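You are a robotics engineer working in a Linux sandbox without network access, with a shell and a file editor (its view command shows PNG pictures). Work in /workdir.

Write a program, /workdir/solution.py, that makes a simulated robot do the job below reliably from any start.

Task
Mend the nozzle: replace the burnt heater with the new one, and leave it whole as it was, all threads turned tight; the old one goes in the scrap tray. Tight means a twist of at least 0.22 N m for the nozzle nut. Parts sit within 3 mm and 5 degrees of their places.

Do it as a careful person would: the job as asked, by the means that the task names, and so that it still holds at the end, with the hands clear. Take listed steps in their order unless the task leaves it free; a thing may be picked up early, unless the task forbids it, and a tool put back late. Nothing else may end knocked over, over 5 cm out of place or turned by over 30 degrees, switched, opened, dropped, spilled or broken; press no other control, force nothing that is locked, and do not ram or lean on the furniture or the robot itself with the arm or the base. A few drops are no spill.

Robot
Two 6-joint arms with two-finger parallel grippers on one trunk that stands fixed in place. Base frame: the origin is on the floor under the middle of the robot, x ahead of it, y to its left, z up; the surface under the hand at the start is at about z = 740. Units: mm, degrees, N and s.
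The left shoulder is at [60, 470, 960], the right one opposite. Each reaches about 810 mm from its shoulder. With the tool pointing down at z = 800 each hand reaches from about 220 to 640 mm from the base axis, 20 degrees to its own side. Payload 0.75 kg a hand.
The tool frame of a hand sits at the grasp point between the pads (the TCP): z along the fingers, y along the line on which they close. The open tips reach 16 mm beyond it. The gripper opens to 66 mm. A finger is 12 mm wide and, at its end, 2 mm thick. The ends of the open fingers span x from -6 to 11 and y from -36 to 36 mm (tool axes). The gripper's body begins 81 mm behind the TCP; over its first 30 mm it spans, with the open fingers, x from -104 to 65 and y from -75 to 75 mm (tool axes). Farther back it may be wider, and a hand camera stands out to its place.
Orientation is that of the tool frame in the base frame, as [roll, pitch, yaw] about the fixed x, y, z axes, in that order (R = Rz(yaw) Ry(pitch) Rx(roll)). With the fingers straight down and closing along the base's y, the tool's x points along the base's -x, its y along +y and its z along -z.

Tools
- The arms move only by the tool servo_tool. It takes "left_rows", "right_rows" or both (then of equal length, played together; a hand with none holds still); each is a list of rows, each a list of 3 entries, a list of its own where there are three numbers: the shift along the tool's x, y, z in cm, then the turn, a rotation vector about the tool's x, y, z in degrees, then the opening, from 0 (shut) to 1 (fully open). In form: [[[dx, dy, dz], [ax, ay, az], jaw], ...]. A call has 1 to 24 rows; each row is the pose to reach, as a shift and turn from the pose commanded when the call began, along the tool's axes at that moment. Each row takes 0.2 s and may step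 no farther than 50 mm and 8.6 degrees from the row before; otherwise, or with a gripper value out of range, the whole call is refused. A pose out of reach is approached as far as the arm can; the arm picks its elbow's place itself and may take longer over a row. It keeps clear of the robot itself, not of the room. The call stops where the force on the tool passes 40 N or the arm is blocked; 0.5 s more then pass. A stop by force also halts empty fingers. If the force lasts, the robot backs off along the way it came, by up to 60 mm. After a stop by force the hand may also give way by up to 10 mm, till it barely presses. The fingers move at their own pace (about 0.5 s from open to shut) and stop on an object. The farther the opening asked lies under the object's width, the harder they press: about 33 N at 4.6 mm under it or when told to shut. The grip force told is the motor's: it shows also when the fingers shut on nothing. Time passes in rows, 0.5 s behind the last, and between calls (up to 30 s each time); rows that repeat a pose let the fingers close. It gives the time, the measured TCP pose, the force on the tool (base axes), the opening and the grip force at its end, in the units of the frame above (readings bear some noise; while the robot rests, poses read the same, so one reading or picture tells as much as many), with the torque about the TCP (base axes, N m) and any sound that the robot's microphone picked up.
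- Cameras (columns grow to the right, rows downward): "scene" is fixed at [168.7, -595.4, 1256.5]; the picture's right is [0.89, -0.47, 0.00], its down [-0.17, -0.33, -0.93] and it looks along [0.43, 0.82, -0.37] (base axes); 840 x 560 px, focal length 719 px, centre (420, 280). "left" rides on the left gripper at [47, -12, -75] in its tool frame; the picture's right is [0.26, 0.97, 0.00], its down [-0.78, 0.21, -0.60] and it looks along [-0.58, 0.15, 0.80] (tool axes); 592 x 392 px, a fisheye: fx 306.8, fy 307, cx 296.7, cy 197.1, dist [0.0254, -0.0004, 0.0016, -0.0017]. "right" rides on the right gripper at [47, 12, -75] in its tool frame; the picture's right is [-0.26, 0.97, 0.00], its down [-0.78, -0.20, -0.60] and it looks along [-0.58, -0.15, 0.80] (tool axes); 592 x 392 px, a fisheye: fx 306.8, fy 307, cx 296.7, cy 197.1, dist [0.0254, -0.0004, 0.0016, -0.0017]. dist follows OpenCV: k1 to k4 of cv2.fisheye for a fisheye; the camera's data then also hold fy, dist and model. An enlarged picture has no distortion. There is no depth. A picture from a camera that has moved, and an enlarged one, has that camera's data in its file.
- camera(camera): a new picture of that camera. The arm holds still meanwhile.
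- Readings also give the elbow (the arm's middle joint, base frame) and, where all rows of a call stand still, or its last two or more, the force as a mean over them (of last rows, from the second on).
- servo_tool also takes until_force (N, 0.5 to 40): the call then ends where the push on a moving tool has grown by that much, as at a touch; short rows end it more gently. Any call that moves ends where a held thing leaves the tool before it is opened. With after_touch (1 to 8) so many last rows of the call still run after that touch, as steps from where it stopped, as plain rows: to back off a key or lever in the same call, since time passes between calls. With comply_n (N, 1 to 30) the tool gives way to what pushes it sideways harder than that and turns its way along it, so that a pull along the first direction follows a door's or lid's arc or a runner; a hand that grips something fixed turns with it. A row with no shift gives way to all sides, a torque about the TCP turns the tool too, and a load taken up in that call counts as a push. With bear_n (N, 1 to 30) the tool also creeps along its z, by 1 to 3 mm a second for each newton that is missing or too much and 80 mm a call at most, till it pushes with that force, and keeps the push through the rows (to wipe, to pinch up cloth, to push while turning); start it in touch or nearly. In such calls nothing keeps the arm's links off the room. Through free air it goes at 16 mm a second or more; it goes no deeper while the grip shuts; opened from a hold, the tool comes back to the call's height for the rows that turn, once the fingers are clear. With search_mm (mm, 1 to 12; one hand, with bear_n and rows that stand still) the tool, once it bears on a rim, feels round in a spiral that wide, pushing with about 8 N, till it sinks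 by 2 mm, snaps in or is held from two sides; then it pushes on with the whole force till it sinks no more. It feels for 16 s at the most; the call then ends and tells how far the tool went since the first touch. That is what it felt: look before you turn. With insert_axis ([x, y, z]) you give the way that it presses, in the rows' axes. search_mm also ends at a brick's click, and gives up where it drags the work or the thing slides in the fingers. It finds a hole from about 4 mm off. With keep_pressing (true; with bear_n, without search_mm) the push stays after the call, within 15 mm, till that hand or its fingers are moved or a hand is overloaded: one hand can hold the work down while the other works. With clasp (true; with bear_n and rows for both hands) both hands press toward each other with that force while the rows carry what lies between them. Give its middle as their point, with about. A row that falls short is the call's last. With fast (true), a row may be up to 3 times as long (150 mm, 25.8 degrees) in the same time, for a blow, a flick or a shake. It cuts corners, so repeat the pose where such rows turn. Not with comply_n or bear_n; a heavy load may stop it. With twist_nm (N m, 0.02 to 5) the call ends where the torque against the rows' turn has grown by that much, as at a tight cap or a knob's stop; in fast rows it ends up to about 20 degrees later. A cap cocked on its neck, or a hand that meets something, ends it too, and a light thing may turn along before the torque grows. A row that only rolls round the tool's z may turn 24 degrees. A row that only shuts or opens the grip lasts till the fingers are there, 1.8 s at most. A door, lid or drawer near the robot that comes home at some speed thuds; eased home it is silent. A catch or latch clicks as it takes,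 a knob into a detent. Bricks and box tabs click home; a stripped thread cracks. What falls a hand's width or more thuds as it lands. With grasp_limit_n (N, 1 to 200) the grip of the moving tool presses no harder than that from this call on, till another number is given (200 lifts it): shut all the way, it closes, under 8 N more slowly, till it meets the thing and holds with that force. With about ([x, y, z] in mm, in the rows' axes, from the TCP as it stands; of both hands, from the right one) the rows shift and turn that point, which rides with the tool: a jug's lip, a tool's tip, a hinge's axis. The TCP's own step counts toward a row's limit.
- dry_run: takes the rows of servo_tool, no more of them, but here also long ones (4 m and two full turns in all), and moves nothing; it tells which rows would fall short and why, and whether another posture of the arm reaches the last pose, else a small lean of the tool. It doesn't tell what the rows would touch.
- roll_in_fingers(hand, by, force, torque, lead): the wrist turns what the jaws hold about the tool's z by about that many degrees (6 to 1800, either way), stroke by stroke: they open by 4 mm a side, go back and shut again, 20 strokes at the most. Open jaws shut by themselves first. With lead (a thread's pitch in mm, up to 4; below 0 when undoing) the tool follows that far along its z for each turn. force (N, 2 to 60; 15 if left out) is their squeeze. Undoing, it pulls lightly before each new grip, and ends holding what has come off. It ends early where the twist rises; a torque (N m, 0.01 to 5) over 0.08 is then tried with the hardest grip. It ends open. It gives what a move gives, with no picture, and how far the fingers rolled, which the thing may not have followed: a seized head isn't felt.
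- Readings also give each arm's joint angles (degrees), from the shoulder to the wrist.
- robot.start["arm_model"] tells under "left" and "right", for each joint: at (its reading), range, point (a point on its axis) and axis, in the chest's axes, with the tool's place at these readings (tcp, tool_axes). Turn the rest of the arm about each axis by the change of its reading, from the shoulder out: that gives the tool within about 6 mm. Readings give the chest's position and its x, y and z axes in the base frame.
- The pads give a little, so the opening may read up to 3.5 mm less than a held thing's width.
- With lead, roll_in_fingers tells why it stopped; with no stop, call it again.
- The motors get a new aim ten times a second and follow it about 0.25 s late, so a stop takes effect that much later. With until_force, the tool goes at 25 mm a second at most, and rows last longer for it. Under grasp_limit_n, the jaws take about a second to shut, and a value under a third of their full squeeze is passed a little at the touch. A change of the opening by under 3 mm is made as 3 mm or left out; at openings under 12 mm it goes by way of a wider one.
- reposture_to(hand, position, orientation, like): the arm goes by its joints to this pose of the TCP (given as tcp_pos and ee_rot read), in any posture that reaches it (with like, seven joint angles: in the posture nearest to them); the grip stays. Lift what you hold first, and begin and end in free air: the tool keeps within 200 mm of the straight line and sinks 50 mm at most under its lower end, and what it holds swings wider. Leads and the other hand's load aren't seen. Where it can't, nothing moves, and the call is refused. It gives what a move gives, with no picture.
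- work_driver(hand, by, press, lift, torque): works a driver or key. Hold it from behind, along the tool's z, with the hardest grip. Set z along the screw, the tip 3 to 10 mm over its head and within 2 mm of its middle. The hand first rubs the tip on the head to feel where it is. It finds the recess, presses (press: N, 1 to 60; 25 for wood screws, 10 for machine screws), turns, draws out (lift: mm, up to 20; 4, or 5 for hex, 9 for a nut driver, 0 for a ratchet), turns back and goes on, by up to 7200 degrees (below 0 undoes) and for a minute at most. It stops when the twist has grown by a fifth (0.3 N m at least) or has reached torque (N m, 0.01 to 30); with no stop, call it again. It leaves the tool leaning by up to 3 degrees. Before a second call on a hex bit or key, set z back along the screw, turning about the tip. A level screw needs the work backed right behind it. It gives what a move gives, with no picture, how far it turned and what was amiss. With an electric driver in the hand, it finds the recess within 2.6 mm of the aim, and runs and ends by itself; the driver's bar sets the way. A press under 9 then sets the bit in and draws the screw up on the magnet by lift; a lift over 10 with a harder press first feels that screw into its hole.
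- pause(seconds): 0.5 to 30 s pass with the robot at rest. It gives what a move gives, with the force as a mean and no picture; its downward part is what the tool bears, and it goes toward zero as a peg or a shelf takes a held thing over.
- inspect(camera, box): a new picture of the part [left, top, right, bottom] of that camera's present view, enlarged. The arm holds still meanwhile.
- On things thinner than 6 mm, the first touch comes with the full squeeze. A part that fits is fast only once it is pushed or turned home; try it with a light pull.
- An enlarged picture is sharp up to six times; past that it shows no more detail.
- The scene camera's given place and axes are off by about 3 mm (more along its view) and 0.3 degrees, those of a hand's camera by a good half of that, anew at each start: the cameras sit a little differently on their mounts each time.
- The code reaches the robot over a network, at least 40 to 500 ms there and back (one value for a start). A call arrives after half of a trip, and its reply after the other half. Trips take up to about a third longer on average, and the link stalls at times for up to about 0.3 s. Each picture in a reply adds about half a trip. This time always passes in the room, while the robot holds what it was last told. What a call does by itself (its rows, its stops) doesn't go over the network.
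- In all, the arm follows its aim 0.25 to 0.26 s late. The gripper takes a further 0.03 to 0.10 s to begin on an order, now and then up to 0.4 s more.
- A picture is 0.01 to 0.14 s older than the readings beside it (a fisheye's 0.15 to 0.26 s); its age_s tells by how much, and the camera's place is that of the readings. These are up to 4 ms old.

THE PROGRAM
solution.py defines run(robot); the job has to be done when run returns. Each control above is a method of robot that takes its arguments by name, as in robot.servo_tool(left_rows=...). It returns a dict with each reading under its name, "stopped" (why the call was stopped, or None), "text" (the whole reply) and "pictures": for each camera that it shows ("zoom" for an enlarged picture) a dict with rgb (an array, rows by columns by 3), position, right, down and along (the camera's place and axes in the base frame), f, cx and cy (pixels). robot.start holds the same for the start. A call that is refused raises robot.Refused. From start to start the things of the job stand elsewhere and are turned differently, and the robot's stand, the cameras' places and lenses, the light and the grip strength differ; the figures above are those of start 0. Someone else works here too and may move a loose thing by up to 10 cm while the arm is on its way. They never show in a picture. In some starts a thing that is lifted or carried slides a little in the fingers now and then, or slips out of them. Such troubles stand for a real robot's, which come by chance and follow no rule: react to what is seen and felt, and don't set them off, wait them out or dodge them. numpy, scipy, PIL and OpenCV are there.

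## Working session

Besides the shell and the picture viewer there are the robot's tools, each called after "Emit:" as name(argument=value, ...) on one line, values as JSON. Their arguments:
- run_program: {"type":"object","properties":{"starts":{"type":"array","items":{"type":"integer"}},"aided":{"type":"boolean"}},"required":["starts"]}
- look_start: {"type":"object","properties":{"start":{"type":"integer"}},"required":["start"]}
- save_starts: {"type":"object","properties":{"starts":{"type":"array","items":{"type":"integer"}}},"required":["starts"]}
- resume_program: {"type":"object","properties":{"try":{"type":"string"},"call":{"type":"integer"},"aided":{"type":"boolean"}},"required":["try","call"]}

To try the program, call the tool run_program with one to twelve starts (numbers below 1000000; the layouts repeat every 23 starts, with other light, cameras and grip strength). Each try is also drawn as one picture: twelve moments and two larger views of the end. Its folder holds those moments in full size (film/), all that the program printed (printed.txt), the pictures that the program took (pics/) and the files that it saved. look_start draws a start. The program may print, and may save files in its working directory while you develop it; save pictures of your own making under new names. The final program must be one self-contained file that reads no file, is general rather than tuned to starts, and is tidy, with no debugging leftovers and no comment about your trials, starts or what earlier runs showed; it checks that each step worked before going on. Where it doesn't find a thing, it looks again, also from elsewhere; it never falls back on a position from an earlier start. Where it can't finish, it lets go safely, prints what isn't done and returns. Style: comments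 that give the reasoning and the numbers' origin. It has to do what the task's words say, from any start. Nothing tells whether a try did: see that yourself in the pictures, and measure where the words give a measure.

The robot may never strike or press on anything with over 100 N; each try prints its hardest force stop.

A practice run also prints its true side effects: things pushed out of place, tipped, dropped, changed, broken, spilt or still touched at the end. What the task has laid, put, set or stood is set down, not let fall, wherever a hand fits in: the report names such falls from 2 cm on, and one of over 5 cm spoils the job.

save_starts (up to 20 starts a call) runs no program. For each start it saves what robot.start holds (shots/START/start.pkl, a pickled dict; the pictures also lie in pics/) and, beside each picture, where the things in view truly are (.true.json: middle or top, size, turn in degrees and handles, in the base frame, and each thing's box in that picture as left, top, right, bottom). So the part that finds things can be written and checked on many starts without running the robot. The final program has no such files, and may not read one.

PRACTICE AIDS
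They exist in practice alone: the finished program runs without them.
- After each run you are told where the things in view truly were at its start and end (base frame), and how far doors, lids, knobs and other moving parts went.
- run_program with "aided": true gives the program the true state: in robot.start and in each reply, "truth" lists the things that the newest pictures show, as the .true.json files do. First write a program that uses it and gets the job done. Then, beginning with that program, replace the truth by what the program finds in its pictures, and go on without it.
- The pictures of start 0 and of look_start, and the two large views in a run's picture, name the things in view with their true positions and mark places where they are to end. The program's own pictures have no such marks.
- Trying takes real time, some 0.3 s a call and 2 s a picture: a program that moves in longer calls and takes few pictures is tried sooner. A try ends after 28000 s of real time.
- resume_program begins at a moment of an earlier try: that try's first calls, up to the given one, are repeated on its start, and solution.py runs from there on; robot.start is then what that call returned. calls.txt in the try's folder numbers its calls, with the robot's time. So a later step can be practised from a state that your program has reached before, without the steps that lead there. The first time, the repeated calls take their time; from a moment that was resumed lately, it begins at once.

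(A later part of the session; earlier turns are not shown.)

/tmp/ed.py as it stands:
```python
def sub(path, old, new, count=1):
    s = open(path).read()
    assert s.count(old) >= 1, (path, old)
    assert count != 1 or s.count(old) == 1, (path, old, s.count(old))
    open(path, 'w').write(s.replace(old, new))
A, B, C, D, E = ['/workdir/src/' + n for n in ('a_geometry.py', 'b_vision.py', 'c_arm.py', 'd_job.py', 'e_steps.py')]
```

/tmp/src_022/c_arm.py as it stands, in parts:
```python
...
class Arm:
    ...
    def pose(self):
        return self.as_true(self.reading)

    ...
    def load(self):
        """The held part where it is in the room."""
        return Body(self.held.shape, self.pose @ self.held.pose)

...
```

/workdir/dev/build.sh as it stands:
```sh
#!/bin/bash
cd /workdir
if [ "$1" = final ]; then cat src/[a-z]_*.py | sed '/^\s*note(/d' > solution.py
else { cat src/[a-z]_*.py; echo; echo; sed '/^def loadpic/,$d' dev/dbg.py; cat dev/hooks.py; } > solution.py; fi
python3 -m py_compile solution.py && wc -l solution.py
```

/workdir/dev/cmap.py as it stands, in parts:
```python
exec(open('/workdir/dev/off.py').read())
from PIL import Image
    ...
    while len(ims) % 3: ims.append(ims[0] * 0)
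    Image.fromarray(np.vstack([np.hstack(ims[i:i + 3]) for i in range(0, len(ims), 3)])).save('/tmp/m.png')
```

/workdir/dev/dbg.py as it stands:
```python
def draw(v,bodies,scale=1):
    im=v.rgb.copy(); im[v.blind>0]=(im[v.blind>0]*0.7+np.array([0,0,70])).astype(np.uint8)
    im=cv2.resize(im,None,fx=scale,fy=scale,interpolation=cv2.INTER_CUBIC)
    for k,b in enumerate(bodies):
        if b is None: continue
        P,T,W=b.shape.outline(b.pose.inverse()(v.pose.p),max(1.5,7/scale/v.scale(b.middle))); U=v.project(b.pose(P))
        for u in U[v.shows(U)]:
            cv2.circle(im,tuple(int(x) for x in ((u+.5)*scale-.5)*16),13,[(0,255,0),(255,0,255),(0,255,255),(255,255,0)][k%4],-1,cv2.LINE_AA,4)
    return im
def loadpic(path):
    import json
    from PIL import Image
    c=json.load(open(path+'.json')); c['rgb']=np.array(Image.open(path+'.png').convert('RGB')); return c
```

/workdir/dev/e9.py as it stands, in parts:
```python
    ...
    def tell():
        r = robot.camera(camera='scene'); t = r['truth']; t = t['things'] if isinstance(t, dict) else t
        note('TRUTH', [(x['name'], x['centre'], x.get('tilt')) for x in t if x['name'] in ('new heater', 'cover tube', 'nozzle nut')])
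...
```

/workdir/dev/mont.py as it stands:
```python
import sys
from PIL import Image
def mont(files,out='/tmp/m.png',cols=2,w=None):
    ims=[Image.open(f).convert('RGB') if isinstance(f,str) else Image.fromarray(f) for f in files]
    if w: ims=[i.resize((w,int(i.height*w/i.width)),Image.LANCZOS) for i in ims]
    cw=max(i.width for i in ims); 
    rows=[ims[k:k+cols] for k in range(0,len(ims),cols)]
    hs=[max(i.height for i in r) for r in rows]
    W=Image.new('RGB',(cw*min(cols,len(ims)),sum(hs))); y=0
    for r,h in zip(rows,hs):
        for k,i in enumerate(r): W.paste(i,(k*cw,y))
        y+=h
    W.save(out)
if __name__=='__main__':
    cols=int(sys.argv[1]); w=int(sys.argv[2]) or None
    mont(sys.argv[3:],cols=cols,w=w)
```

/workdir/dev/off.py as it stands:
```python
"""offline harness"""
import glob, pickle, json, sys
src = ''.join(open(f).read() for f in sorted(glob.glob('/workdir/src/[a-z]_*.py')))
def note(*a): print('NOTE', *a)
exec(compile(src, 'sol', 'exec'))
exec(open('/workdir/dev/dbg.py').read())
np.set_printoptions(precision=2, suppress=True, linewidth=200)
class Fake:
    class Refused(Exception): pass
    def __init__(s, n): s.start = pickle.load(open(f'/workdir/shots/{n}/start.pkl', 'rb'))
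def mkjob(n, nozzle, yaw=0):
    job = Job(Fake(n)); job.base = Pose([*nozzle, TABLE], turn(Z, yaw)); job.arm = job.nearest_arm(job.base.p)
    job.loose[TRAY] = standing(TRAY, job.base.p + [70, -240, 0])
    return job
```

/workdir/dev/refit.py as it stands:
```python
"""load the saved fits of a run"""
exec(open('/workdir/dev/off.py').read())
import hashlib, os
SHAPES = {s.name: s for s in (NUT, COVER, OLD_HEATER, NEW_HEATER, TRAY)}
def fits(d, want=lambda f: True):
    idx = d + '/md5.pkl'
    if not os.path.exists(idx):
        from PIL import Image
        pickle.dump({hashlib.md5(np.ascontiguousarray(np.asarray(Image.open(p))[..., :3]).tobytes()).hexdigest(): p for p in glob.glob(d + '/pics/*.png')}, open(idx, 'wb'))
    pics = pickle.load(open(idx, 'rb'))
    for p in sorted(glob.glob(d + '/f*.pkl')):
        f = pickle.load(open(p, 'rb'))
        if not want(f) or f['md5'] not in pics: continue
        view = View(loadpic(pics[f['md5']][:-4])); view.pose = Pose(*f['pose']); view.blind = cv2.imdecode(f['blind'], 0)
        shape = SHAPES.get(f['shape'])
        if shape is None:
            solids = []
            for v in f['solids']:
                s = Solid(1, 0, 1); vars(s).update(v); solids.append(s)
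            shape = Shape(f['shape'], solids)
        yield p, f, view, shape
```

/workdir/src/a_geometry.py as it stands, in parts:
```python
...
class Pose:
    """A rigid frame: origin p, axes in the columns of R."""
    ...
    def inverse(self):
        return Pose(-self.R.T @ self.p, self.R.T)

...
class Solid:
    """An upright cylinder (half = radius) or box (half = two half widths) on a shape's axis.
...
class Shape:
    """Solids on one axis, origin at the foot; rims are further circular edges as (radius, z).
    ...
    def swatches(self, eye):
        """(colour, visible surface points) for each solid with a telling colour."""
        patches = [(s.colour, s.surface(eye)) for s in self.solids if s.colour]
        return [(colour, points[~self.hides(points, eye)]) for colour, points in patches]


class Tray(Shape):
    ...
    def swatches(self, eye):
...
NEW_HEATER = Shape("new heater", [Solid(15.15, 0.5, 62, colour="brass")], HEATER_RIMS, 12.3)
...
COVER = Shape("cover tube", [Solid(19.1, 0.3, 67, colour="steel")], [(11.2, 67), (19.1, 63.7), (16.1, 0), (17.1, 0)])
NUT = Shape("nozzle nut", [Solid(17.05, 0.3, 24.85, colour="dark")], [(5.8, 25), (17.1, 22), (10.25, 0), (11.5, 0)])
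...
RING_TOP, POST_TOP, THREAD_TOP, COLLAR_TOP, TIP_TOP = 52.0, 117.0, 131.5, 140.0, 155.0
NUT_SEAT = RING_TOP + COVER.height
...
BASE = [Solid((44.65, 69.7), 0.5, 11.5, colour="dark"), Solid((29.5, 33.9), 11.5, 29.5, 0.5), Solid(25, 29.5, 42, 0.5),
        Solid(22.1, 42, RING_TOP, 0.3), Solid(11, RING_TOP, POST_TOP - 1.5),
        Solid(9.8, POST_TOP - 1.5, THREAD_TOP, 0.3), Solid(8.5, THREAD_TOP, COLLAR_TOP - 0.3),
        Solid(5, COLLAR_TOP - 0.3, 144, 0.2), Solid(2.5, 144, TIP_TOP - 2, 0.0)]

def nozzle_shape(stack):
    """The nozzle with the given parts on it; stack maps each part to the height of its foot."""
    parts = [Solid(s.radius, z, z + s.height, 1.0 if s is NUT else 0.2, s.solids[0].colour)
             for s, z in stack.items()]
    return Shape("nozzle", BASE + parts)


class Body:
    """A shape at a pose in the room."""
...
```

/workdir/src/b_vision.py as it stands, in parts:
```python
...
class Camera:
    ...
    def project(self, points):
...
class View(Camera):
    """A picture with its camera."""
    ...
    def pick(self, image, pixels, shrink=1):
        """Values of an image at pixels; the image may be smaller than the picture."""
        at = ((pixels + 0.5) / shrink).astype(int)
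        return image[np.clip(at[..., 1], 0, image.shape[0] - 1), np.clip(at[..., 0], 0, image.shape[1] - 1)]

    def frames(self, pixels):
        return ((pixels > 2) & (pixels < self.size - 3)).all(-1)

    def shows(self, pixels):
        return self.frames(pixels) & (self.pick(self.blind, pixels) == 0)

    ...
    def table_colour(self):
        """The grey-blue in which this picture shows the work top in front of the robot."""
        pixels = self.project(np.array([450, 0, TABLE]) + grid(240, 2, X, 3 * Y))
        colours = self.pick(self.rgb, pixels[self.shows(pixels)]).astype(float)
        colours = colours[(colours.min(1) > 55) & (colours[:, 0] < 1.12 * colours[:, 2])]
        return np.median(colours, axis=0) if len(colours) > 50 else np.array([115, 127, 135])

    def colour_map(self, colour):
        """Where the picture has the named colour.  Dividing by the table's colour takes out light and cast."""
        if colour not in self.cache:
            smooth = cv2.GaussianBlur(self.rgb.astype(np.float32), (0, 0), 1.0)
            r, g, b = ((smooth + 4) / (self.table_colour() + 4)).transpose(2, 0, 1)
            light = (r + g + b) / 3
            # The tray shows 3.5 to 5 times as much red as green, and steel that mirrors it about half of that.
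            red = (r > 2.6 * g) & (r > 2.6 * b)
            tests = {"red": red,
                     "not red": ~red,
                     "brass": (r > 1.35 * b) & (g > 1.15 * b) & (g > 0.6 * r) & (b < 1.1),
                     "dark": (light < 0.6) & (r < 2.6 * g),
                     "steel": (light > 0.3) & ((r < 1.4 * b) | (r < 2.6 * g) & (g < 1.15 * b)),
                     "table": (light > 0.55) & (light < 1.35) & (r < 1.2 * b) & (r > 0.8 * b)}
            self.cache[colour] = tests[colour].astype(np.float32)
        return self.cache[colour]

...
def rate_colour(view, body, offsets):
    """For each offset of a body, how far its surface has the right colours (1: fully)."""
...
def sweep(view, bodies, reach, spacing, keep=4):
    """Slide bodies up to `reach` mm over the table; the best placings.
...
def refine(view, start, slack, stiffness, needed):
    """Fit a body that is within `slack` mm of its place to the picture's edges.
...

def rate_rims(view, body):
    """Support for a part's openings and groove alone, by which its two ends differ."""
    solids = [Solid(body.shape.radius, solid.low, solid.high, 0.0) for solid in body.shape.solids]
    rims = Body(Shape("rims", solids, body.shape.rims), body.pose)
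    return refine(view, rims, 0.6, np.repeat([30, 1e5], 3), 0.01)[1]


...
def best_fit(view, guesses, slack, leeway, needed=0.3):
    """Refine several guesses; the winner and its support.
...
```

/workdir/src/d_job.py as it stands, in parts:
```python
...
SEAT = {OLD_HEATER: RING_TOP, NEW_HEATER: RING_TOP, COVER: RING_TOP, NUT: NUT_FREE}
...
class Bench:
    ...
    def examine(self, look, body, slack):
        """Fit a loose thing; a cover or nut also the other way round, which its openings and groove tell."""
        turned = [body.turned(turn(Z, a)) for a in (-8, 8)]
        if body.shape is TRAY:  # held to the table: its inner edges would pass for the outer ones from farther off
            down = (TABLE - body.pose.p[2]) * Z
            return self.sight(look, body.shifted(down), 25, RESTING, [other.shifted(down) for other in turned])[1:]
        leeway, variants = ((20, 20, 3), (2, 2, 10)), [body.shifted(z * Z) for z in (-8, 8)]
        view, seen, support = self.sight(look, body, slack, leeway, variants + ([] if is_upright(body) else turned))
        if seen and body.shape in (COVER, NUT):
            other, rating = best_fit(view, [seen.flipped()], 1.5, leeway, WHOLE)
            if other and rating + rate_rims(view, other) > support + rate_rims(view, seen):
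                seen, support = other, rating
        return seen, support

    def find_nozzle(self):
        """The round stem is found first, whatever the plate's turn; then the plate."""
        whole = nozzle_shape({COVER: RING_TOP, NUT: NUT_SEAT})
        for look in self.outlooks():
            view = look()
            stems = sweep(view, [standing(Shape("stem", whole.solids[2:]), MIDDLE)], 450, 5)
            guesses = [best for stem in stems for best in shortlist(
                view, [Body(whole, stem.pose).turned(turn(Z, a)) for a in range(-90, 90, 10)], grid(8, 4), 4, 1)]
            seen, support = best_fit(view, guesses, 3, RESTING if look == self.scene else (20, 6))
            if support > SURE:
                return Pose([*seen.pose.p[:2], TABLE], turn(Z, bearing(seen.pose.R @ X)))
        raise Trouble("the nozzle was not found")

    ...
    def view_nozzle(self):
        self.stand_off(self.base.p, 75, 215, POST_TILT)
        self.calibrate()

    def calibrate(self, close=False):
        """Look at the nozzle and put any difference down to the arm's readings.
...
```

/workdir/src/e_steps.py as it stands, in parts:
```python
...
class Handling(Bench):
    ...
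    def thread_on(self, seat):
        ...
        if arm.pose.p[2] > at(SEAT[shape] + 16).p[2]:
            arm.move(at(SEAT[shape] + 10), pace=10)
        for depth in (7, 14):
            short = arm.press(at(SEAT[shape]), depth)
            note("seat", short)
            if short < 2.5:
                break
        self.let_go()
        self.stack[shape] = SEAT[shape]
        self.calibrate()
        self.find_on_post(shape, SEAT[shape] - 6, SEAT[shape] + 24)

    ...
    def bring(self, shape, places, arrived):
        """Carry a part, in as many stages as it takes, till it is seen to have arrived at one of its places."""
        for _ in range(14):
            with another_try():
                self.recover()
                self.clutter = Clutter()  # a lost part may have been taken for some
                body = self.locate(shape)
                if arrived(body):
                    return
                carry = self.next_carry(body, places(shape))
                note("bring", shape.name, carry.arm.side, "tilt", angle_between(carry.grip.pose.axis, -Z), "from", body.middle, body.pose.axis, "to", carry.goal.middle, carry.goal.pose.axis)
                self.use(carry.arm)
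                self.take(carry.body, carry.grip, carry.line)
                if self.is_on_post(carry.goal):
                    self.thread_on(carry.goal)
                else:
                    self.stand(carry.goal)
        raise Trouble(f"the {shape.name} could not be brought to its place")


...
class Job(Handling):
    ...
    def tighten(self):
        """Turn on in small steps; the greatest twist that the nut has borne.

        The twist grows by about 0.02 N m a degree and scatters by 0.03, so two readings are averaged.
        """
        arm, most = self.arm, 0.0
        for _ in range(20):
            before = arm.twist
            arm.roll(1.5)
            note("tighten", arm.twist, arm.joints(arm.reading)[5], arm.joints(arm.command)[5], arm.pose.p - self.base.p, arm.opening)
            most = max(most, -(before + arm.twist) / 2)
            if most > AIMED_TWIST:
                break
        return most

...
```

```bash
cd /workdir; cat > /tmp/t23.py <<'E'
import os
os.chdir('/workdir')
exec(open('/workdir/dev/refit.py').read())
def plain(stack):
    s = nozzle_shape(stack)
    for x in s.solids[len(BASE):]: x.colour = None
    return s
rows = collections.defaultdict(list)
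for d in sorted(glob.glob('runs/02[01]_start*'))[int(sys.argv[1])::2]:
    last = None
    for p, f, view, shape in fits(d, lambda f: f['who'] in ('sight<calibrate', 'find_on_post<thread_on')):
        if f['who'] == 'sight<calibrate': last = (f, view, shape); continue
        g, v, sh = last; stack = {'new heater': {}, 'cover tube': {NEW_HEATER: 52.}, 'nozzle nut': {COVER: 52.}}[f['shape']]
        s = plain(stack); ref = Body(sh, Pose(*g['result'][:2])); body = Body(s, Pose(*g['guesses'][0]))
        guesses = [body] + sweep(v, [body], 6, 1.5, 3)
        b, sup = best_fit(v, guesses, 1.5, g['leeway'], .3)
        rows[f['shape']].append((g['result'][2], sup, *(b.pose(90 * Z) - ref.pose(90 * Z))))
for k, r in rows.items():
    r = np.array(r); print(k, len(r), 'sup old min', r[:, 0].min().round(2), 'new min/median', r[:, 1].min().round(2), np.median(r[:, 1]).round(2), 'max diff', np.abs(r[:, 2:]).max(0))
E
(timeout 570 python3 /tmp/t23.py 0 & timeout 570 python3 /tmp/t23.py 1; wait)
```

```text
new heater 12 sup old min 0.66 new min/median 0.62 0.66 max diff [0.04 0.02 0.03]
cover tube 11 sup old min 0.65 new min/median 0.6 0.64 max diff [0.23 0.08 0.27]
nozzle nut 11 sup old min 0.68 new min/median 0.6 0.63 max diff [0.25 0.24 0.87]
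new heater 12 sup old min 0.66 new min/median 0.63 0.67 max diff [0.01 0.01 0.01]
cover tube 12 sup old min 0.64 new min/median 0.61 0.66 max diff [0.08 0.07 0.01]
nozzle nut 12 sup old min 0.67 new min/median 0.58 0.66 max diff [0.35 0.5  0.92]
```

```bash
cd /workdir; grep -E "fit f.*nozzle nut 0\.[3-9]|follow stand_off|follow rest" runs/025_start173/log.txt | sed -n '5,80p' | cut -c1-130 | awk '$0 !~ /nut 0\.3[0-9]/' | head -50; ls runs/025_start173/film
```

```text
[138s #62] fit f013 find_on_post<nut_height nozzle nut 0.72 [489.77 198.02 865.55] axis [ 0.21 -0.1 ] share 1.00
[147s #63]   follow stand_off<chart 16 at [ 317.51  267.11 1040.54] miss [-0.3  -1.84 -0.54] way [-1 -1  1  1  1  1] lag [-0.4  -1
[164s #72] fit f015 fit_load<measure_load nozzle nut 0.73 [489.97 199.59 906.54] axis [ 0.3 -0.5] share 0.77
[178s #80]   follow stand_off<view_nozzle 6 at [425.78 238.75 954.86] miss [0.76 0.04 0.14] way [ 1  1  1 -1 -1  1] lag [ 0.21 -0.
[185s #83]   follow stand_off<look_down 11 at [ 355.67  283.9  1041.24] miss [-0.79 -0.76 -1.24] way [ 1 -1 -1  1  1 -1] lag [ 0.0
[185s #96] fit f030 sight<search nozzle nut 0.42 [862.24 175.08 756.79] axis [ 9.21 56.55] share 1.00
[206s #97]   follow stand_off<look_down 11 at [ 414.44  172.13 1039.44] miss [0.45 0.92 0.56] way [-1  1 -1 -1  1 -1] lag [ 0.01 -
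[206s #104] fit f036 sight<search nozzle nut 0.47 [769.01 124.4  755.86] axis [ 7.82 56.76] share 1.00
[206s #105] fit f037 sight<search nozzle nut 0.47 [768.69 124.54 756.33] axis [ 7.86 56.75] share 1.00
[206s #108] fit f040 sight<search nozzle nut 0.42 [780.36 122.88 760.77] axis [ 8.46 56.67] share 1.00
[227s #109]   follow stand_off<look_down 9 at [ 446.41  283.1  1041.34] miss [-0.44  1.08 -1.34] way [ 1 -1  1  0 -1  1] lag [ 0.2
[227s #112] fit f042 sight<examine nozzle nut 0.43 [464.66 246.99 765.2 ] axis [-57.09   0.7 ] share 1.00
[227s #112] fit f043 examine<search nozzle nut 0.40 [439.37 248.86 792.04] axis [57.21 -0.04] share 1.00
[227s #115] fit f046 sight<examine nozzle nut 0.40 [439.44 249.1  791.53] axis [57.21 -0.4 ] share 1.00
[227s #115] fit f047 examine<search nozzle nut 0.44 [465.09 248.95 792.97] axis [-56.86   0.06] share 1.00
[227s #117] fit f049 sight<search nozzle nut 0.41 [844.49 175.06 757.23] axis [12.19 55.98] share 1.00
[255s #121]   follow rest<outlooks 16 at [ 201.04  205.5  1080.44] miss [ 0.11 -0.4  -0.44] way [-1 -1  1  0 -1  1] lag [-0.14 -1.
[255s #125] fit f057 sight<search nozzle nut 0.48 [ 281.1  -446.04  757.05] axis [56.68  8.4 ] share 1.00
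[255s #126] fit f058 sight<examine nozzle nut 0.41 [ 280.4  -440.5   758.84] axis [56.52  9.41] share 1.00
[255s #126] fit f059 examine<search nozzle nut 0.45 [ 303.33 -425.97  763.02] axis [-56.68  -8.4 ] share 1.00
[255s #132] fit f065 sight<search nozzle nut 0.47 [ 281.15 -446.11  757.09] axis [56.68  8.37] share 1.00
[255s #133] fit f066 sight<examine nozzle nut 0.40 [ 282.21 -453.92  754.01] axis [56.68  8.36] share 1.00
[255s #133] fit f067 examine<search nozzle nut 0.44 [ 306.11 -444.77  756.  ] axis [-56.68  -8.36] share 1.00
[284s #137]   follow stand_off<look_down 7 at [ 267.23  160.51 1038.44] miss [ 0.37 -0.14  1.56] way [ 1  1 -1  1  1  0] lag [ 0.0
[301s #148]   follow stand_off<look_down 14 at [ 485.97  204.2  1040.14] miss [-2.23  0.77 -0.14] way [ 1  1 -1 -1 -1 -1] lag [ 0.
[301s #154] fit f085 sight<search nozzle nut 0.47 [770.45 125.04 757.12] axis [11.03 56.21] share 1.00
[301s #156] fit f087 sight<search nozzle nut 0.46 [770.54 125.04 756.97] axis [11.03 56.22] share 1.00
[320s #158]   follow stand_off<look_down 15 at [ 306.54   34.88 1040.24] miss [-0.25 -0.04 -0.24] way [-1  1 -1  0  1 -1] lag [-0.
[320s #167] fit f097 examine<search nozzle nut 0.40 [465.35 145.13 744.66] axis [ -1.33 -56.51] share 1.00
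[355s #173]   follow rest<use 16 at [ 200.64  204.51 1080.84] miss [-0.58  0.42 -0.84] way [-1 -1  1  1 -1  1] lag [ 0.1  -1.66  0
[360s #175]   follow stand_off<view_nozzle 15 at [330.1 -47.1 954.1] miss [-1.76 -1.55  0.9 ] way [-1  1  1 -1 -1  0] lag [-0.32 -
[372s #178]   follow stand_off<look_down 17 at [ 498.52 -231.14 1040.69] miss [ 0.6  -0.6  -0.69] way [-1  1 -1 -1  1 -1] lag [-0.
[396s #191]   follow rest<use 18 at [ 200.91 -205.74 1079.59] miss [0.57 0.48 0.41] way [ 1 -1  1  1 -1  1] lag [ 0.33 -1.55 -0.08
[402s #193]   follow stand_off<look_down 20 at [ 377.17  426.54 1040.34] miss [ 0.54  0.84 -0.34] way [ 1  1 -1  0  1  0] lag [ 0.
[402s #197] fit f121 sight<search nozzle nut 0.42 [838.37 274.45 757.13] axis [10.9  56.25] share 0.95
[412s #199]   follow stand_off<look_down 11 at [ 507.52  436.2  1040.74] miss [ 0.28  0.11 -0.74] way [ 1  1 -1 -1  1 -1] lag [ 0.
[412s #201] fit f123 sight<search nozzle nut 0.40 [466.24 254.19 756.7 ] axis [-57.3    0.24] share 0.94
[412s #203] fit f126 sight<search nozzle nut 0.60 [441.78 150.12 753.98] axis [57.28 -1.14] share 0.73
[412s #204] fit f127 sight<examine nozzle nut 0.46 [441.65 148.21 752.16] axis [57.25 -1.82] share 1.00
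[412s #204] fit f128 examine<search nozzle nut 0.42 [466.81 145.83 749.77] axis [-57.27   1.57] share 1.00
[412s #205] fit f129 sight<search nozzle nut 0.57 [442.05 151.12 755.51] axis [57.28 -1.5 ] share 0.73
[412s #206] fit f130 sight<examine nozzle nut 0.46 [441.82 148.17 751.99] axis [57.27 -1.52] share 1.00
[412s #206] fit f131 examine<search nozzle nut 0.40 [466.77 143.72 747.16] axis [-57.28   1.41] share 1.00
[412s #207] fit f132 sight<search nozzle nut 0.40 [466.43 249.55 756.92] axis [-57.28   1.45] share 0.91
[444s #213]   follow rest<use 23 at [ 201.24  205.6  1079.84] miss [ 0.11 -0.63  0.16] way [-1 -1  1  0 -1  1] lag [-0.25 -1.59  0
[450s #215]   follow stand_off<look_down 22 at [ 332.98 -465.8  1039.29] miss [ 0.96 -0.77  0.71] way [-1  1  1 -1  1  1] lag [-0.
00_0s.png
01_19s.png
02_56s.png
03_81s.png
04_103s.png
05_130s.png
06_178s.png
07_221s.png
08_269s.png
09_338s.png
10_425s.png
11_519s.png
```

```bash
cd /workdir/runs/025_start173; ls pics | grep -E "_(left|right|scene).png" | tr '\n' ' '; python3 - <<'E'
import glob, json, numpy as np, os
os.chdir('/workdir')
exec(open('/workdir/dev/off.py').read())
from PIL import Image
ims=[]
for p in sorted(glob.glob('runs/025_start173/pics/*_[lrs]*.png')):
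    if int(os.path.basename(p)[:3])<20: continue
    v=View(loadpic(p[:-4])); u=v.project(np.array([181,179,757.]))
    if v.frames(u):
        x,y=u.astype(int); im=np.pad(v.rgb,((70,70),(70,70),(0,0)))[y:y+140,x:x+140]; im=cv2.resize(im,(420,420)); cv2.putText(im,os.path.basename(p),(4,18),0,.6,(255,255,0),2); ims.append(im)
print(len(ims))
ims=(ims+[ims[0]*0]*8)[:8]
Image.fromarray(np.vstack([np.hstack(ims[:4]),np.hstack(ims[4:])])).save('/tmp/m.png')
E
```

```text
000_left.png 000_right.png 000_scene.png 008_scene.png 009_scene.png 012_scene.png 083_left.png 106_left.png 122_left.png 136_left.png 150_scene.png 168_left.png 180_left.png 191_left.png 213_right.png 230_left.png 236_left.png 254_right.png 272_right.png 3
```

View /tmp/m.png

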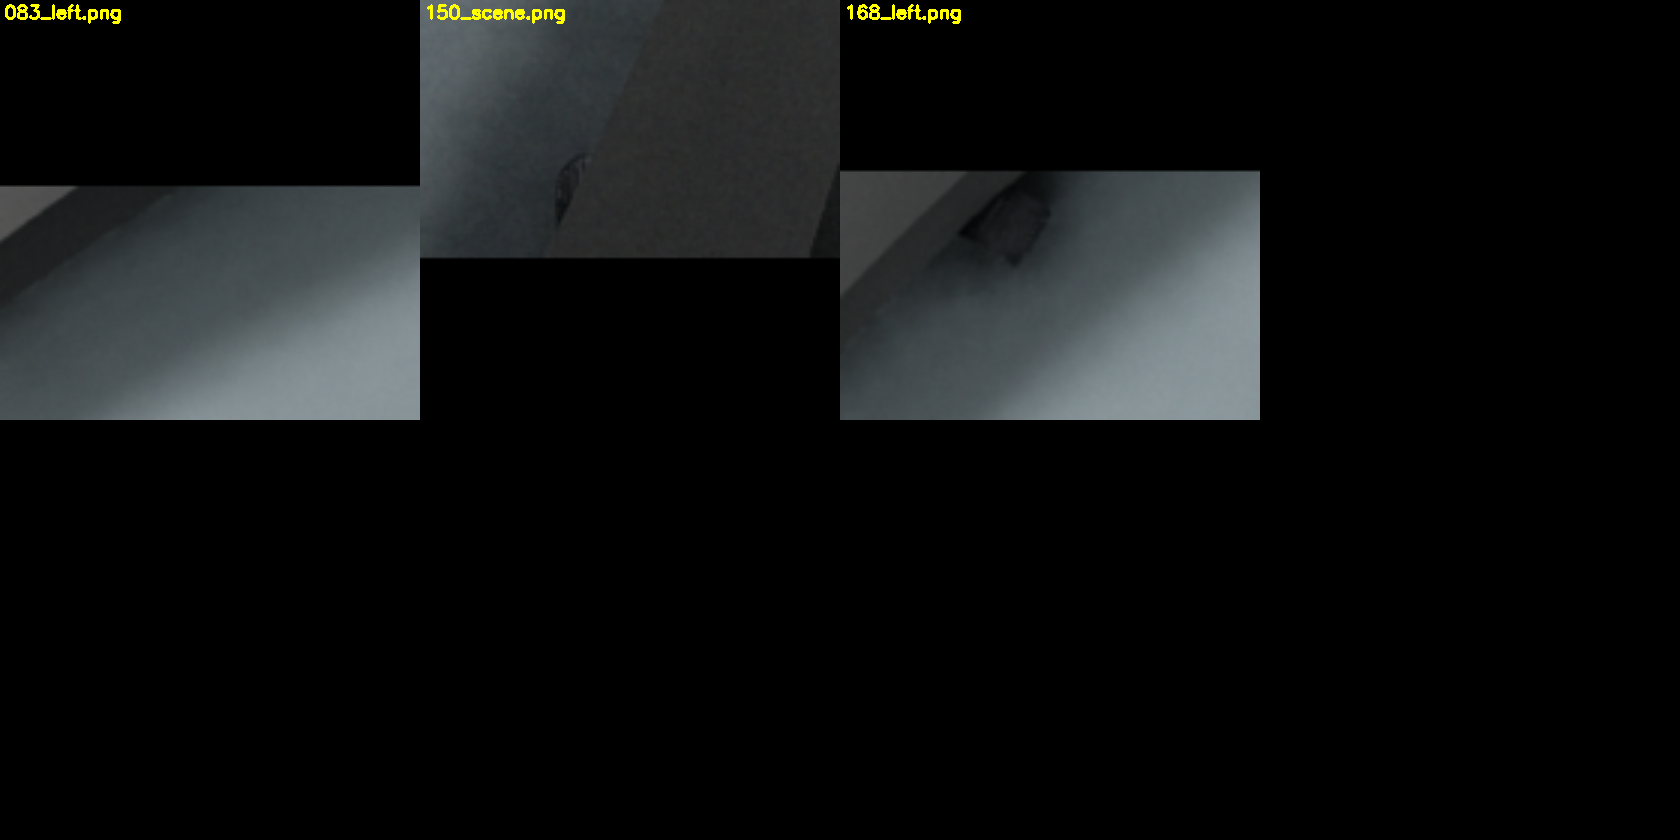

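```bash
cd /workdir; python3 - <<'E'
exec(open('/tmp/ed.py').read())
sub(B, '''def rate_rims(view, body):
    """Support for a part's openings and groove alone, by which its two ends differ."""
    solids = [Solid(body.shape.radius, solid.low, solid.high, 0.0) for solid in body.shape.solids]
    rims = Body(Shape("rims", solids, body.shape.rims), body.pose)
    return refine(view, rims, 0.6, np.repeat([30, 1e5], 3), 0.01)[1]
''', '''def rate_ends(view, body):
    """Support for what tells a part's ends apart: the opening, unless it is seen edge on, and the cover's groove.

    The nut's groove tells nothing, since its knurl ends in a like line near the other end.
    """
    def rate(rims):
        solids = [Solid(shape.radius, solid.low, solid.high, 0.0) for solid in shape.solids]
        return refine(view, Body(Shape("rims", solids, rims), body.pose), 0.6, np.repeat([30, 1e5], 3), 0.01)[1]

    shape, sight = body.shape, view.pose.p - body.middle
    facing = np.interp(abs(sight @ body.pose.axis) / np.linalg.norm(sight), [0.15, 0.5], [0, 1])
    groove = rate([rim for rim in shape.rims if rim[0] >= shape.radius]) if shape is COVER else 0
    return groove + facing * rate([rim for rim in shape.rims if rim[0] < shape.radius])
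''')
sub(D, '''        """Fit a loose thing; a cover or nut also the other way round, which its openings and groove tell."""
''', '''        """Fit a loose thing.  A cover or nut is taken to be the other way round where that is clearly better."""
''')
sub(D, "if other and rating + rate_rims(view, other) > support + rate_rims(view, seen):", "if other and rating + rate_ends(view, other) > support + rate_ends(view, seen) + 0.12:")
sub(A, '''def nozzle_shape(stack):
    """The nozzle with the given parts on it; stack maps each part to the height of its foot."""
    parts = [Solid(s.radius, z, z + s.height, 1.0 if s is NUT else 0.2, s.solids[0].colour)
             for s, z in stack.items()]
''', '''def nozzle_shape(stack, coloured=False):
    """The nozzle with the given parts on it; stack maps each part to the height of its foot.

    Without their colours it still fits when another part has come on top.
    """
    parts = [Solid(s.radius, z, z + s.height, 1.0 if s is NUT else 0.2, s.solids[0].colour if coloured else None)
             for s, z in stack.items()]
''')
sub(D, "whole = nozzle_shape({COVER: RING_TOP, NUT: NUT_SEAT})", "whole = nozzle_shape({COVER: RING_TOP, NUT: NUT_SEAT}, coloured=True)")
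sub(E, '''        self.stack[shape] = SEAT[shape]
        self.calibrate()
''', '''        self.calibrate()
''')
sub(E, "        for _ in range(14):\n", "        for _ in range(20):\n")
E
cat > /tmp/t24.py <<'E'
import pickle, numpy as np
R = pickle.load(open('/tmp/flip0.pkl','rb')) + pickle.load(open('/tmp/flip1.pkl','rb'))
d = lambda r,k: r[k][0]-r[k][1]
for r in R:
    new = d(r,'sup') + np.interp(r['face'],[.15,.5],[0,1])*d(r,'op') + (d(r,'gr') if r['name']=='cover tube' else 0); old = d(r,'sup')+d(r,'all')
    if (new < -0.12) != (old < 0) or (r['name']=='nozzle nut' and abs(r['az'])<.9): print(r['p'][5:-4], r['name'], r['who'][8:], f"az {r['az']:.1f} face {r['face']:.2f} sup {r['sup'][0]:.2f} old {old:+.2f} new {new:+.2f}")
E
python3 /tmp/t24.py | awk '!/025_start191\/f1[4-9]|025_start191\/f2/'
```

```text
015_start8/f079 nozzle nut search az -0.2 face 0.02 sup 0.61 old -0.33 new +0.25
019_start2/f079 cover tube search az 0.0 face 0.47 sup 0.55 old -0.02 new +0.08
019_start2/f123 cover tube search az 0.0 face 0.41 sup 0.55 old -0.06 new +0.01
019_start2/f134 cover tube search az 0.1 face 0.30 sup 0.51 old -0.01 new -0.04
019_start2/f140 cover tube search az 0.0 face 0.78 sup 0.51 old +0.07 new -0.51
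022_start164/f030 nozzle nut search az 0.0 face 0.36 sup 0.58 old +0.56 new +0.27
022_start164/f035 nozzle nut find az 0.0 face 0.22 sup 0.58 old +0.32 new +0.16
022_start164/f037 nozzle nut confirm az 0.0 face 0.27 sup 0.58 old +0.28 new +0.16
022_start164/f039 nozzle nut confirm az 0.0 face 0.30 sup 0.63 old +0.31 new +0.30
022_start164/f043 nozzle nut confirm az 0.0 face 0.28 sup 0.58 old +0.20 new +0.12
022_start164/f045 nozzle nut confirm az -0.0 face 0.89 sup 0.72 old +0.59 new +0.72
022_start164/f047 nozzle nut confirm az -0.0 face 0.92 sup 0.75 old +0.55 new +0.74
025_start167/f118 nozzle nut search az -0.0 face 0.03 sup 0.49 old -0.49 new -0.10
025_start167/f122 nozzle nut find az 0.0 face 0.19 sup 0.57 old +0.37 new +0.15
025_start167/f124 nozzle nut confirm az -0.0 face 0.89 sup 0.68 old +0.67 new +0.86
025_start167/f126 nozzle nut confirm az 0.0 face 0.93 sup 0.54 old +0.78 new +0.92
025_start169/f036 cover tube search az -0.1 face 0.05 sup 0.44 old +0.55 new -0.12
025_start169/f040 cover tube search az -0.1 face 0.25 sup 0.45 old -0.25 new +0.21
025_start191/f038 nozzle nut confirm az -1.0 face 0.41 sup 0.60 old -0.06 new +0.05
025_start191/f132 nozzle nut confirm az -1.0 face 0.41 sup 0.61 old -0.14 new +0.02
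025_start191/f138 nozzle nut confirm az -1.0 face 0.40 sup 0.61 old -0.09 new +0.03
016_start7/f121 cover tube search az 0.0 face 0.05 sup 0.54 old -0.07 new +0.79
016_start7/f149 cover tube search az 0.0 face 0.07 sup 0.45 old -0.14 new -0.02
019_start7/f052 nozzle nut search az 0.0 face 0.17 sup 0.55 old +0.41 new +0.10
019_start7/f060 nozzle nut search az 0.0 face 0.17 sup 0.55 old +0.39 new +0.09
019_start7/f069 nozzle nut find az 0.0 face 0.06 sup 0.56 old +0.46 new +0.02
019_start7/f071 nozzle nut confirm az 0.0 face 0.36 sup 0.64 old +0.38 new +0.41
019_start7/f073 nozzle nut confirm az 0.0 face 0.33 sup 0.62 old +0.29 new +0.32
019_start7/f077 nozzle nut confirm az 0.0 face 0.30 sup 0.57 old +0.28 new +0.17
019_start7/f079 nozzle nut confirm az 0.0 face 0.90 sup 0.56 old +0.45 new +0.56
019_start7/f081 nozzle nut confirm az -0.0 face 0.92 sup 0.69 old +0.51 new +0.57
019_start7/f187 cover tube search az -0.2 face 0.03 sup 0.52 old -0.09 new -0.11
019_start7/f312 cover tube search az 0.1 face 0.04 sup 0.54 old -0.17 new +0.06
019_start7/f319 cover tube search az 0.1 face 0.09 sup 0.54 old -0.12 new +0.06
022_start163/f087 cover tube search az 0.0 face 0.06 sup 0.48 old +0.00 new -0.58
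022_start163/f101 cover tube search az -0.0 face 0.05 sup 0.59 old -0.35 new +0.37
022_start166/f080 cover tube search az -0.1 face 0.04 sup 0.79 old +0.34 new -0.77
```

```bash
cd /workdir; python3 dev/mont.py 5 360 runs/022_start166/f079.jpg runs/022_start163/f086.jpg runs/022_start163/f100.jpg runs/016_start7/f120.jpg runs/019_start2/f139.jpg runs/022_start166/f080.jpg runs/022_start163/f087.jpg runs/022_start163/f101.jpg runs/016_start7/f121.jpg runs/019_start2/f140.jpg
```

```text
(no output)
```

View /tmp/m.png

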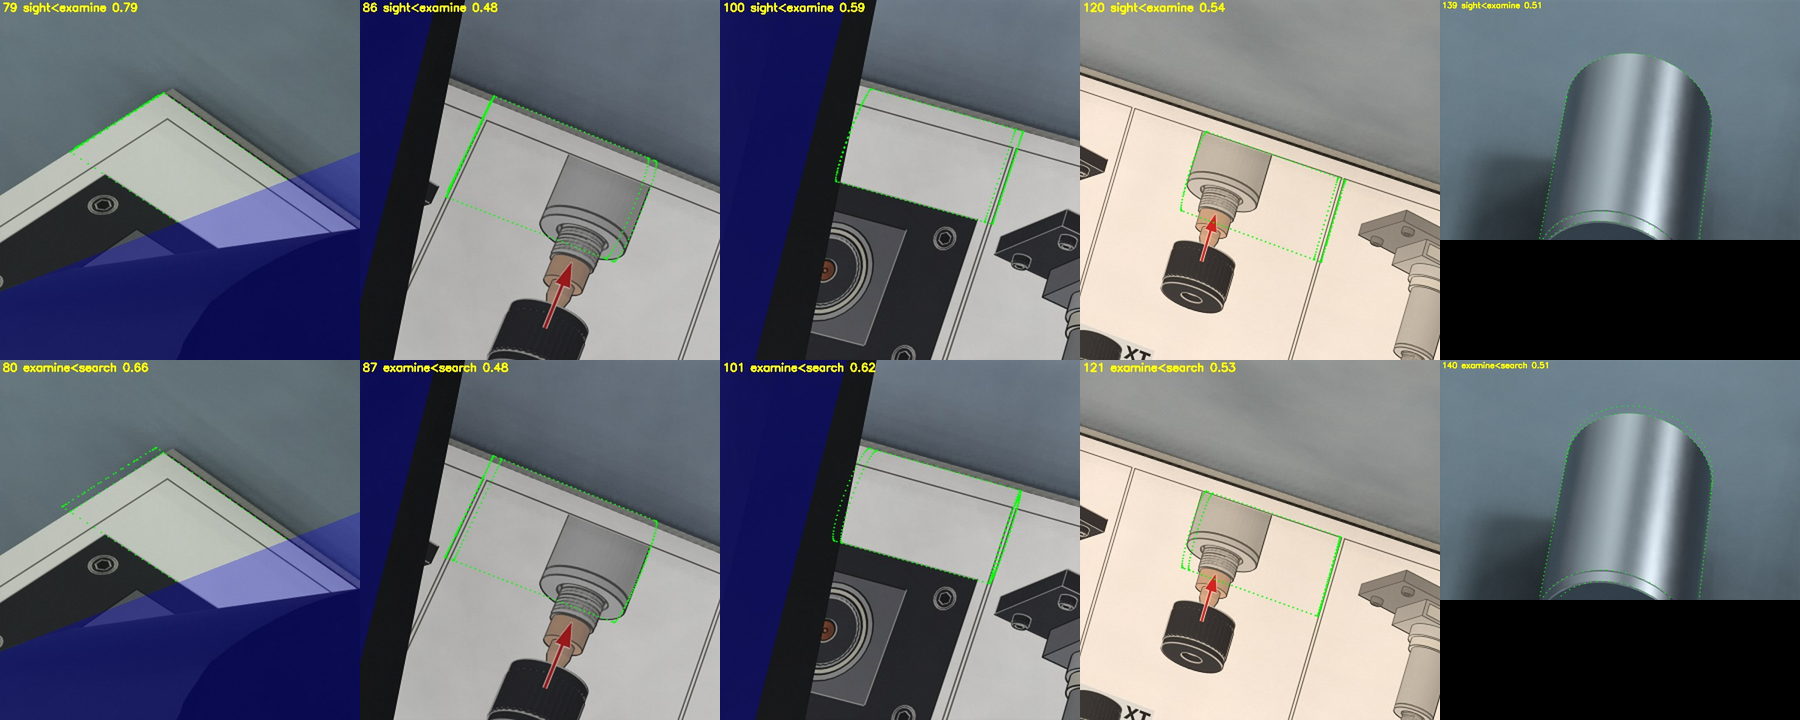

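```bash
cd /workdir; cat > /tmp/t25.py <<'E'
import os
os.chdir('/workdir')
exec(open('/workdir/dev/refit.py').read())
out=[]
for d in sorted(glob.glob('runs/02[0-5]_start*')+glob.glob('runs/019_*'))[int(sys.argv[1])::2]:
    if not glob.glob(d + '/f001.pkl'): continue
    for p, f, view, shape in fits(d, lambda f: f['shape']=='cover tube' and f['result'][2]>.45 and f['who'] in ('sight<examine','find_on_post<thread_on','find_on_post<locate','fit_load<measure_load') and (f['who']!='fit_load<measure_load' or f['md5'][0] in '0123')):
        b = Body(shape, Pose(*f['result'][:2]))
        (c, patch), = shape.swatches(b.pose.inverse()(view.pose.p))
        px = view.project(b.pose(patch)); px = px[view.shows(px)]
        if len(px) < 3: continue
        smooth = cv2.GaussianBlur(view.rgb.astype(np.float32), (0, 0), 1.0)
        light = ((view.pick(smooth, px) + 4) / (view.table_colour() + 4)).mean(1)
        out.append((p, f['who'], f['result'][2], b.middle, np.percentile(light, [40, 60]), view.table_colour().mean()))
pickle.dump(out, open(f'/tmp/steel{sys.argv[1]}.pkl','wb'))
E
(timeout 570 python3 /tmp/t25.py 0 & timeout 570 python3 /tmp/t25.py 1; wait); python3 - <<'E'
import pickle, numpy as np
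np.set_printoptions(precision=2,suppress=True)
R=pickle.load(open('/tmp/steel0.pkl','rb'))+pickle.load(open('/tmp/steel1.pkl','rb'))
T=[r for r in R if r[3][0]<650]; F=[r for r in R if r[3][0]>=650]
print(len(T),len(F)); print('near',np.percentile([r[4][1] for r in T],[1,10,50,90,95,99,100])); print('far',np.percentile([r[4][1] for r in F],[0,10,25,50,90]))
for r in sorted(T,key=lambda r:-r[4][1])[:12]: print(r[0][5:-4],r[1],round(r[2],2),r[3],r[4],round(r[5]))
print(np.sort([r[4][1] for r in F]))
E
```

```text
357 30
near [0.45 0.61 0.71 0.99 1.06 1.28 1.35]
far [0.33 1.37 1.54 1.59 1.78]
022_start161/f048 sight<examine 0.75 [363.83 303.91 758.86] [1.27 1.35] 139
022_start161/f046 sight<examine 0.74 [363.97 304.45 758.78] [1.28 1.32] 129
019_start14/f135 sight<examine 0.68 [324.71 103.24 750.71] [1.18 1.31] 140
019_start0/f108 sight<examine 0.66 [547.42 116.82 756.96] [1.24 1.29] 102
019_start0/f106 sight<examine 0.64 [547.54 116.65 756.39] [1.25 1.28] 98
025_start191/f057 sight<examine 0.51 [ 284.85 -409.25  757.78] [1.2  1.22] 115
025_start171/f205 sight<examine 0.73 [425.02 140.65 767.26] [1.14 1.15] 87
025_start171/f151 sight<examine 0.68 [423.33  97.94 767.46] [1.01 1.14] 95
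022_start161/f021 sight<examine 0.58 [441.89 341.44 759.62] [1.08 1.12] 111
022_start161/f034 sight<examine 0.58 [441.75 341.49 760.01] [1.08 1.12] 118
019_start0/f104 sight<examine 0.59 [550.98 115.17 760.16] [1.05 1.1 ] 95
025_start171/f095 sight<examine 0.64 [354.67 174.89 760.03] [0.91 1.09] 108
[0.33 0.34 0.76 1.44 1.51 1.51 1.52 1.53 1.56 1.56 1.56 1.57 1.57 1.58
 1.58 1.61 1.61 1.61 1.61 1.62 1.62 1.63 1.64 1.66 1.71 1.73 1.77 1.79
 1.83 1.84]
```

```bash
cd /workdir; python3 - <<'E'
exec(open('/tmp/ed.py').read())
sub(B, '''"steel": (light > 0.3) & ((r''', '''"steel": (light > 0.3) & (light < 1.45) & ((r''')
sub(B, '''            # The tray shows 3.5 to 5 times as much red as green, and steel that mirrors it about half of that.
''', '''            # The tray shows 3.5 to 5 times as much red as green, and steel that mirrors it about half of that.
            # Steel is up to 1.35 times as light as the table, the leaflet's paper 1.5 times and more.
''')
s=open('/tmp/t25.py').read().replace("out.append((p, f['who'], f['result'][2], b.middle, np.percentile(light, [40, 60]), view.table_colour().mean()))","out.append((p, f['who'], f['result'][2], b.middle, rate_colour(view,b,np.zeros((1,3)))[0]))").replace("glob.glob('runs/02[0-5]_start*')+glob.glob('runs/019_*')","glob.glob('runs/02[0-5]_start*')+glob.glob('runs/019_*')")
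s+='''
for p, who, sup, m, r in out:
    if m[0] < 650 and r < .97: print(p[5:-4], who, round(sup, 2), m, round(r, 2))
print('far', np.round(sorted(r[4] for r in out if r[3][0] >= 650), 2))
'''
open('/tmp/t26.py','w').write(s)
E
(timeout 570 python3 /tmp/t26.py 0 & timeout 570 python3 /tmp/t26.py 1; wait)
```

```text
far [0.3  0.3  0.3  0.3  0.3  0.3  0.39 0.39 0.68 0.68 0.68 0.68 0.68 0.68 0.68 0.69 0.76 0.88 0.88 0.88 0.88 1.  ]
far [0.3  0.61 0.61 0.68 0.68 0.97 1.   1.  ]
```

```bash
cd /workdir; dev/build.sh; cat dev/e13.py >> solution.py; df -h /workdir | tail -1; du -sh runs
```

```text
1876 solution.py
/dev/vda        252G  6.7G   75G   9% /
5.2G	runs
```

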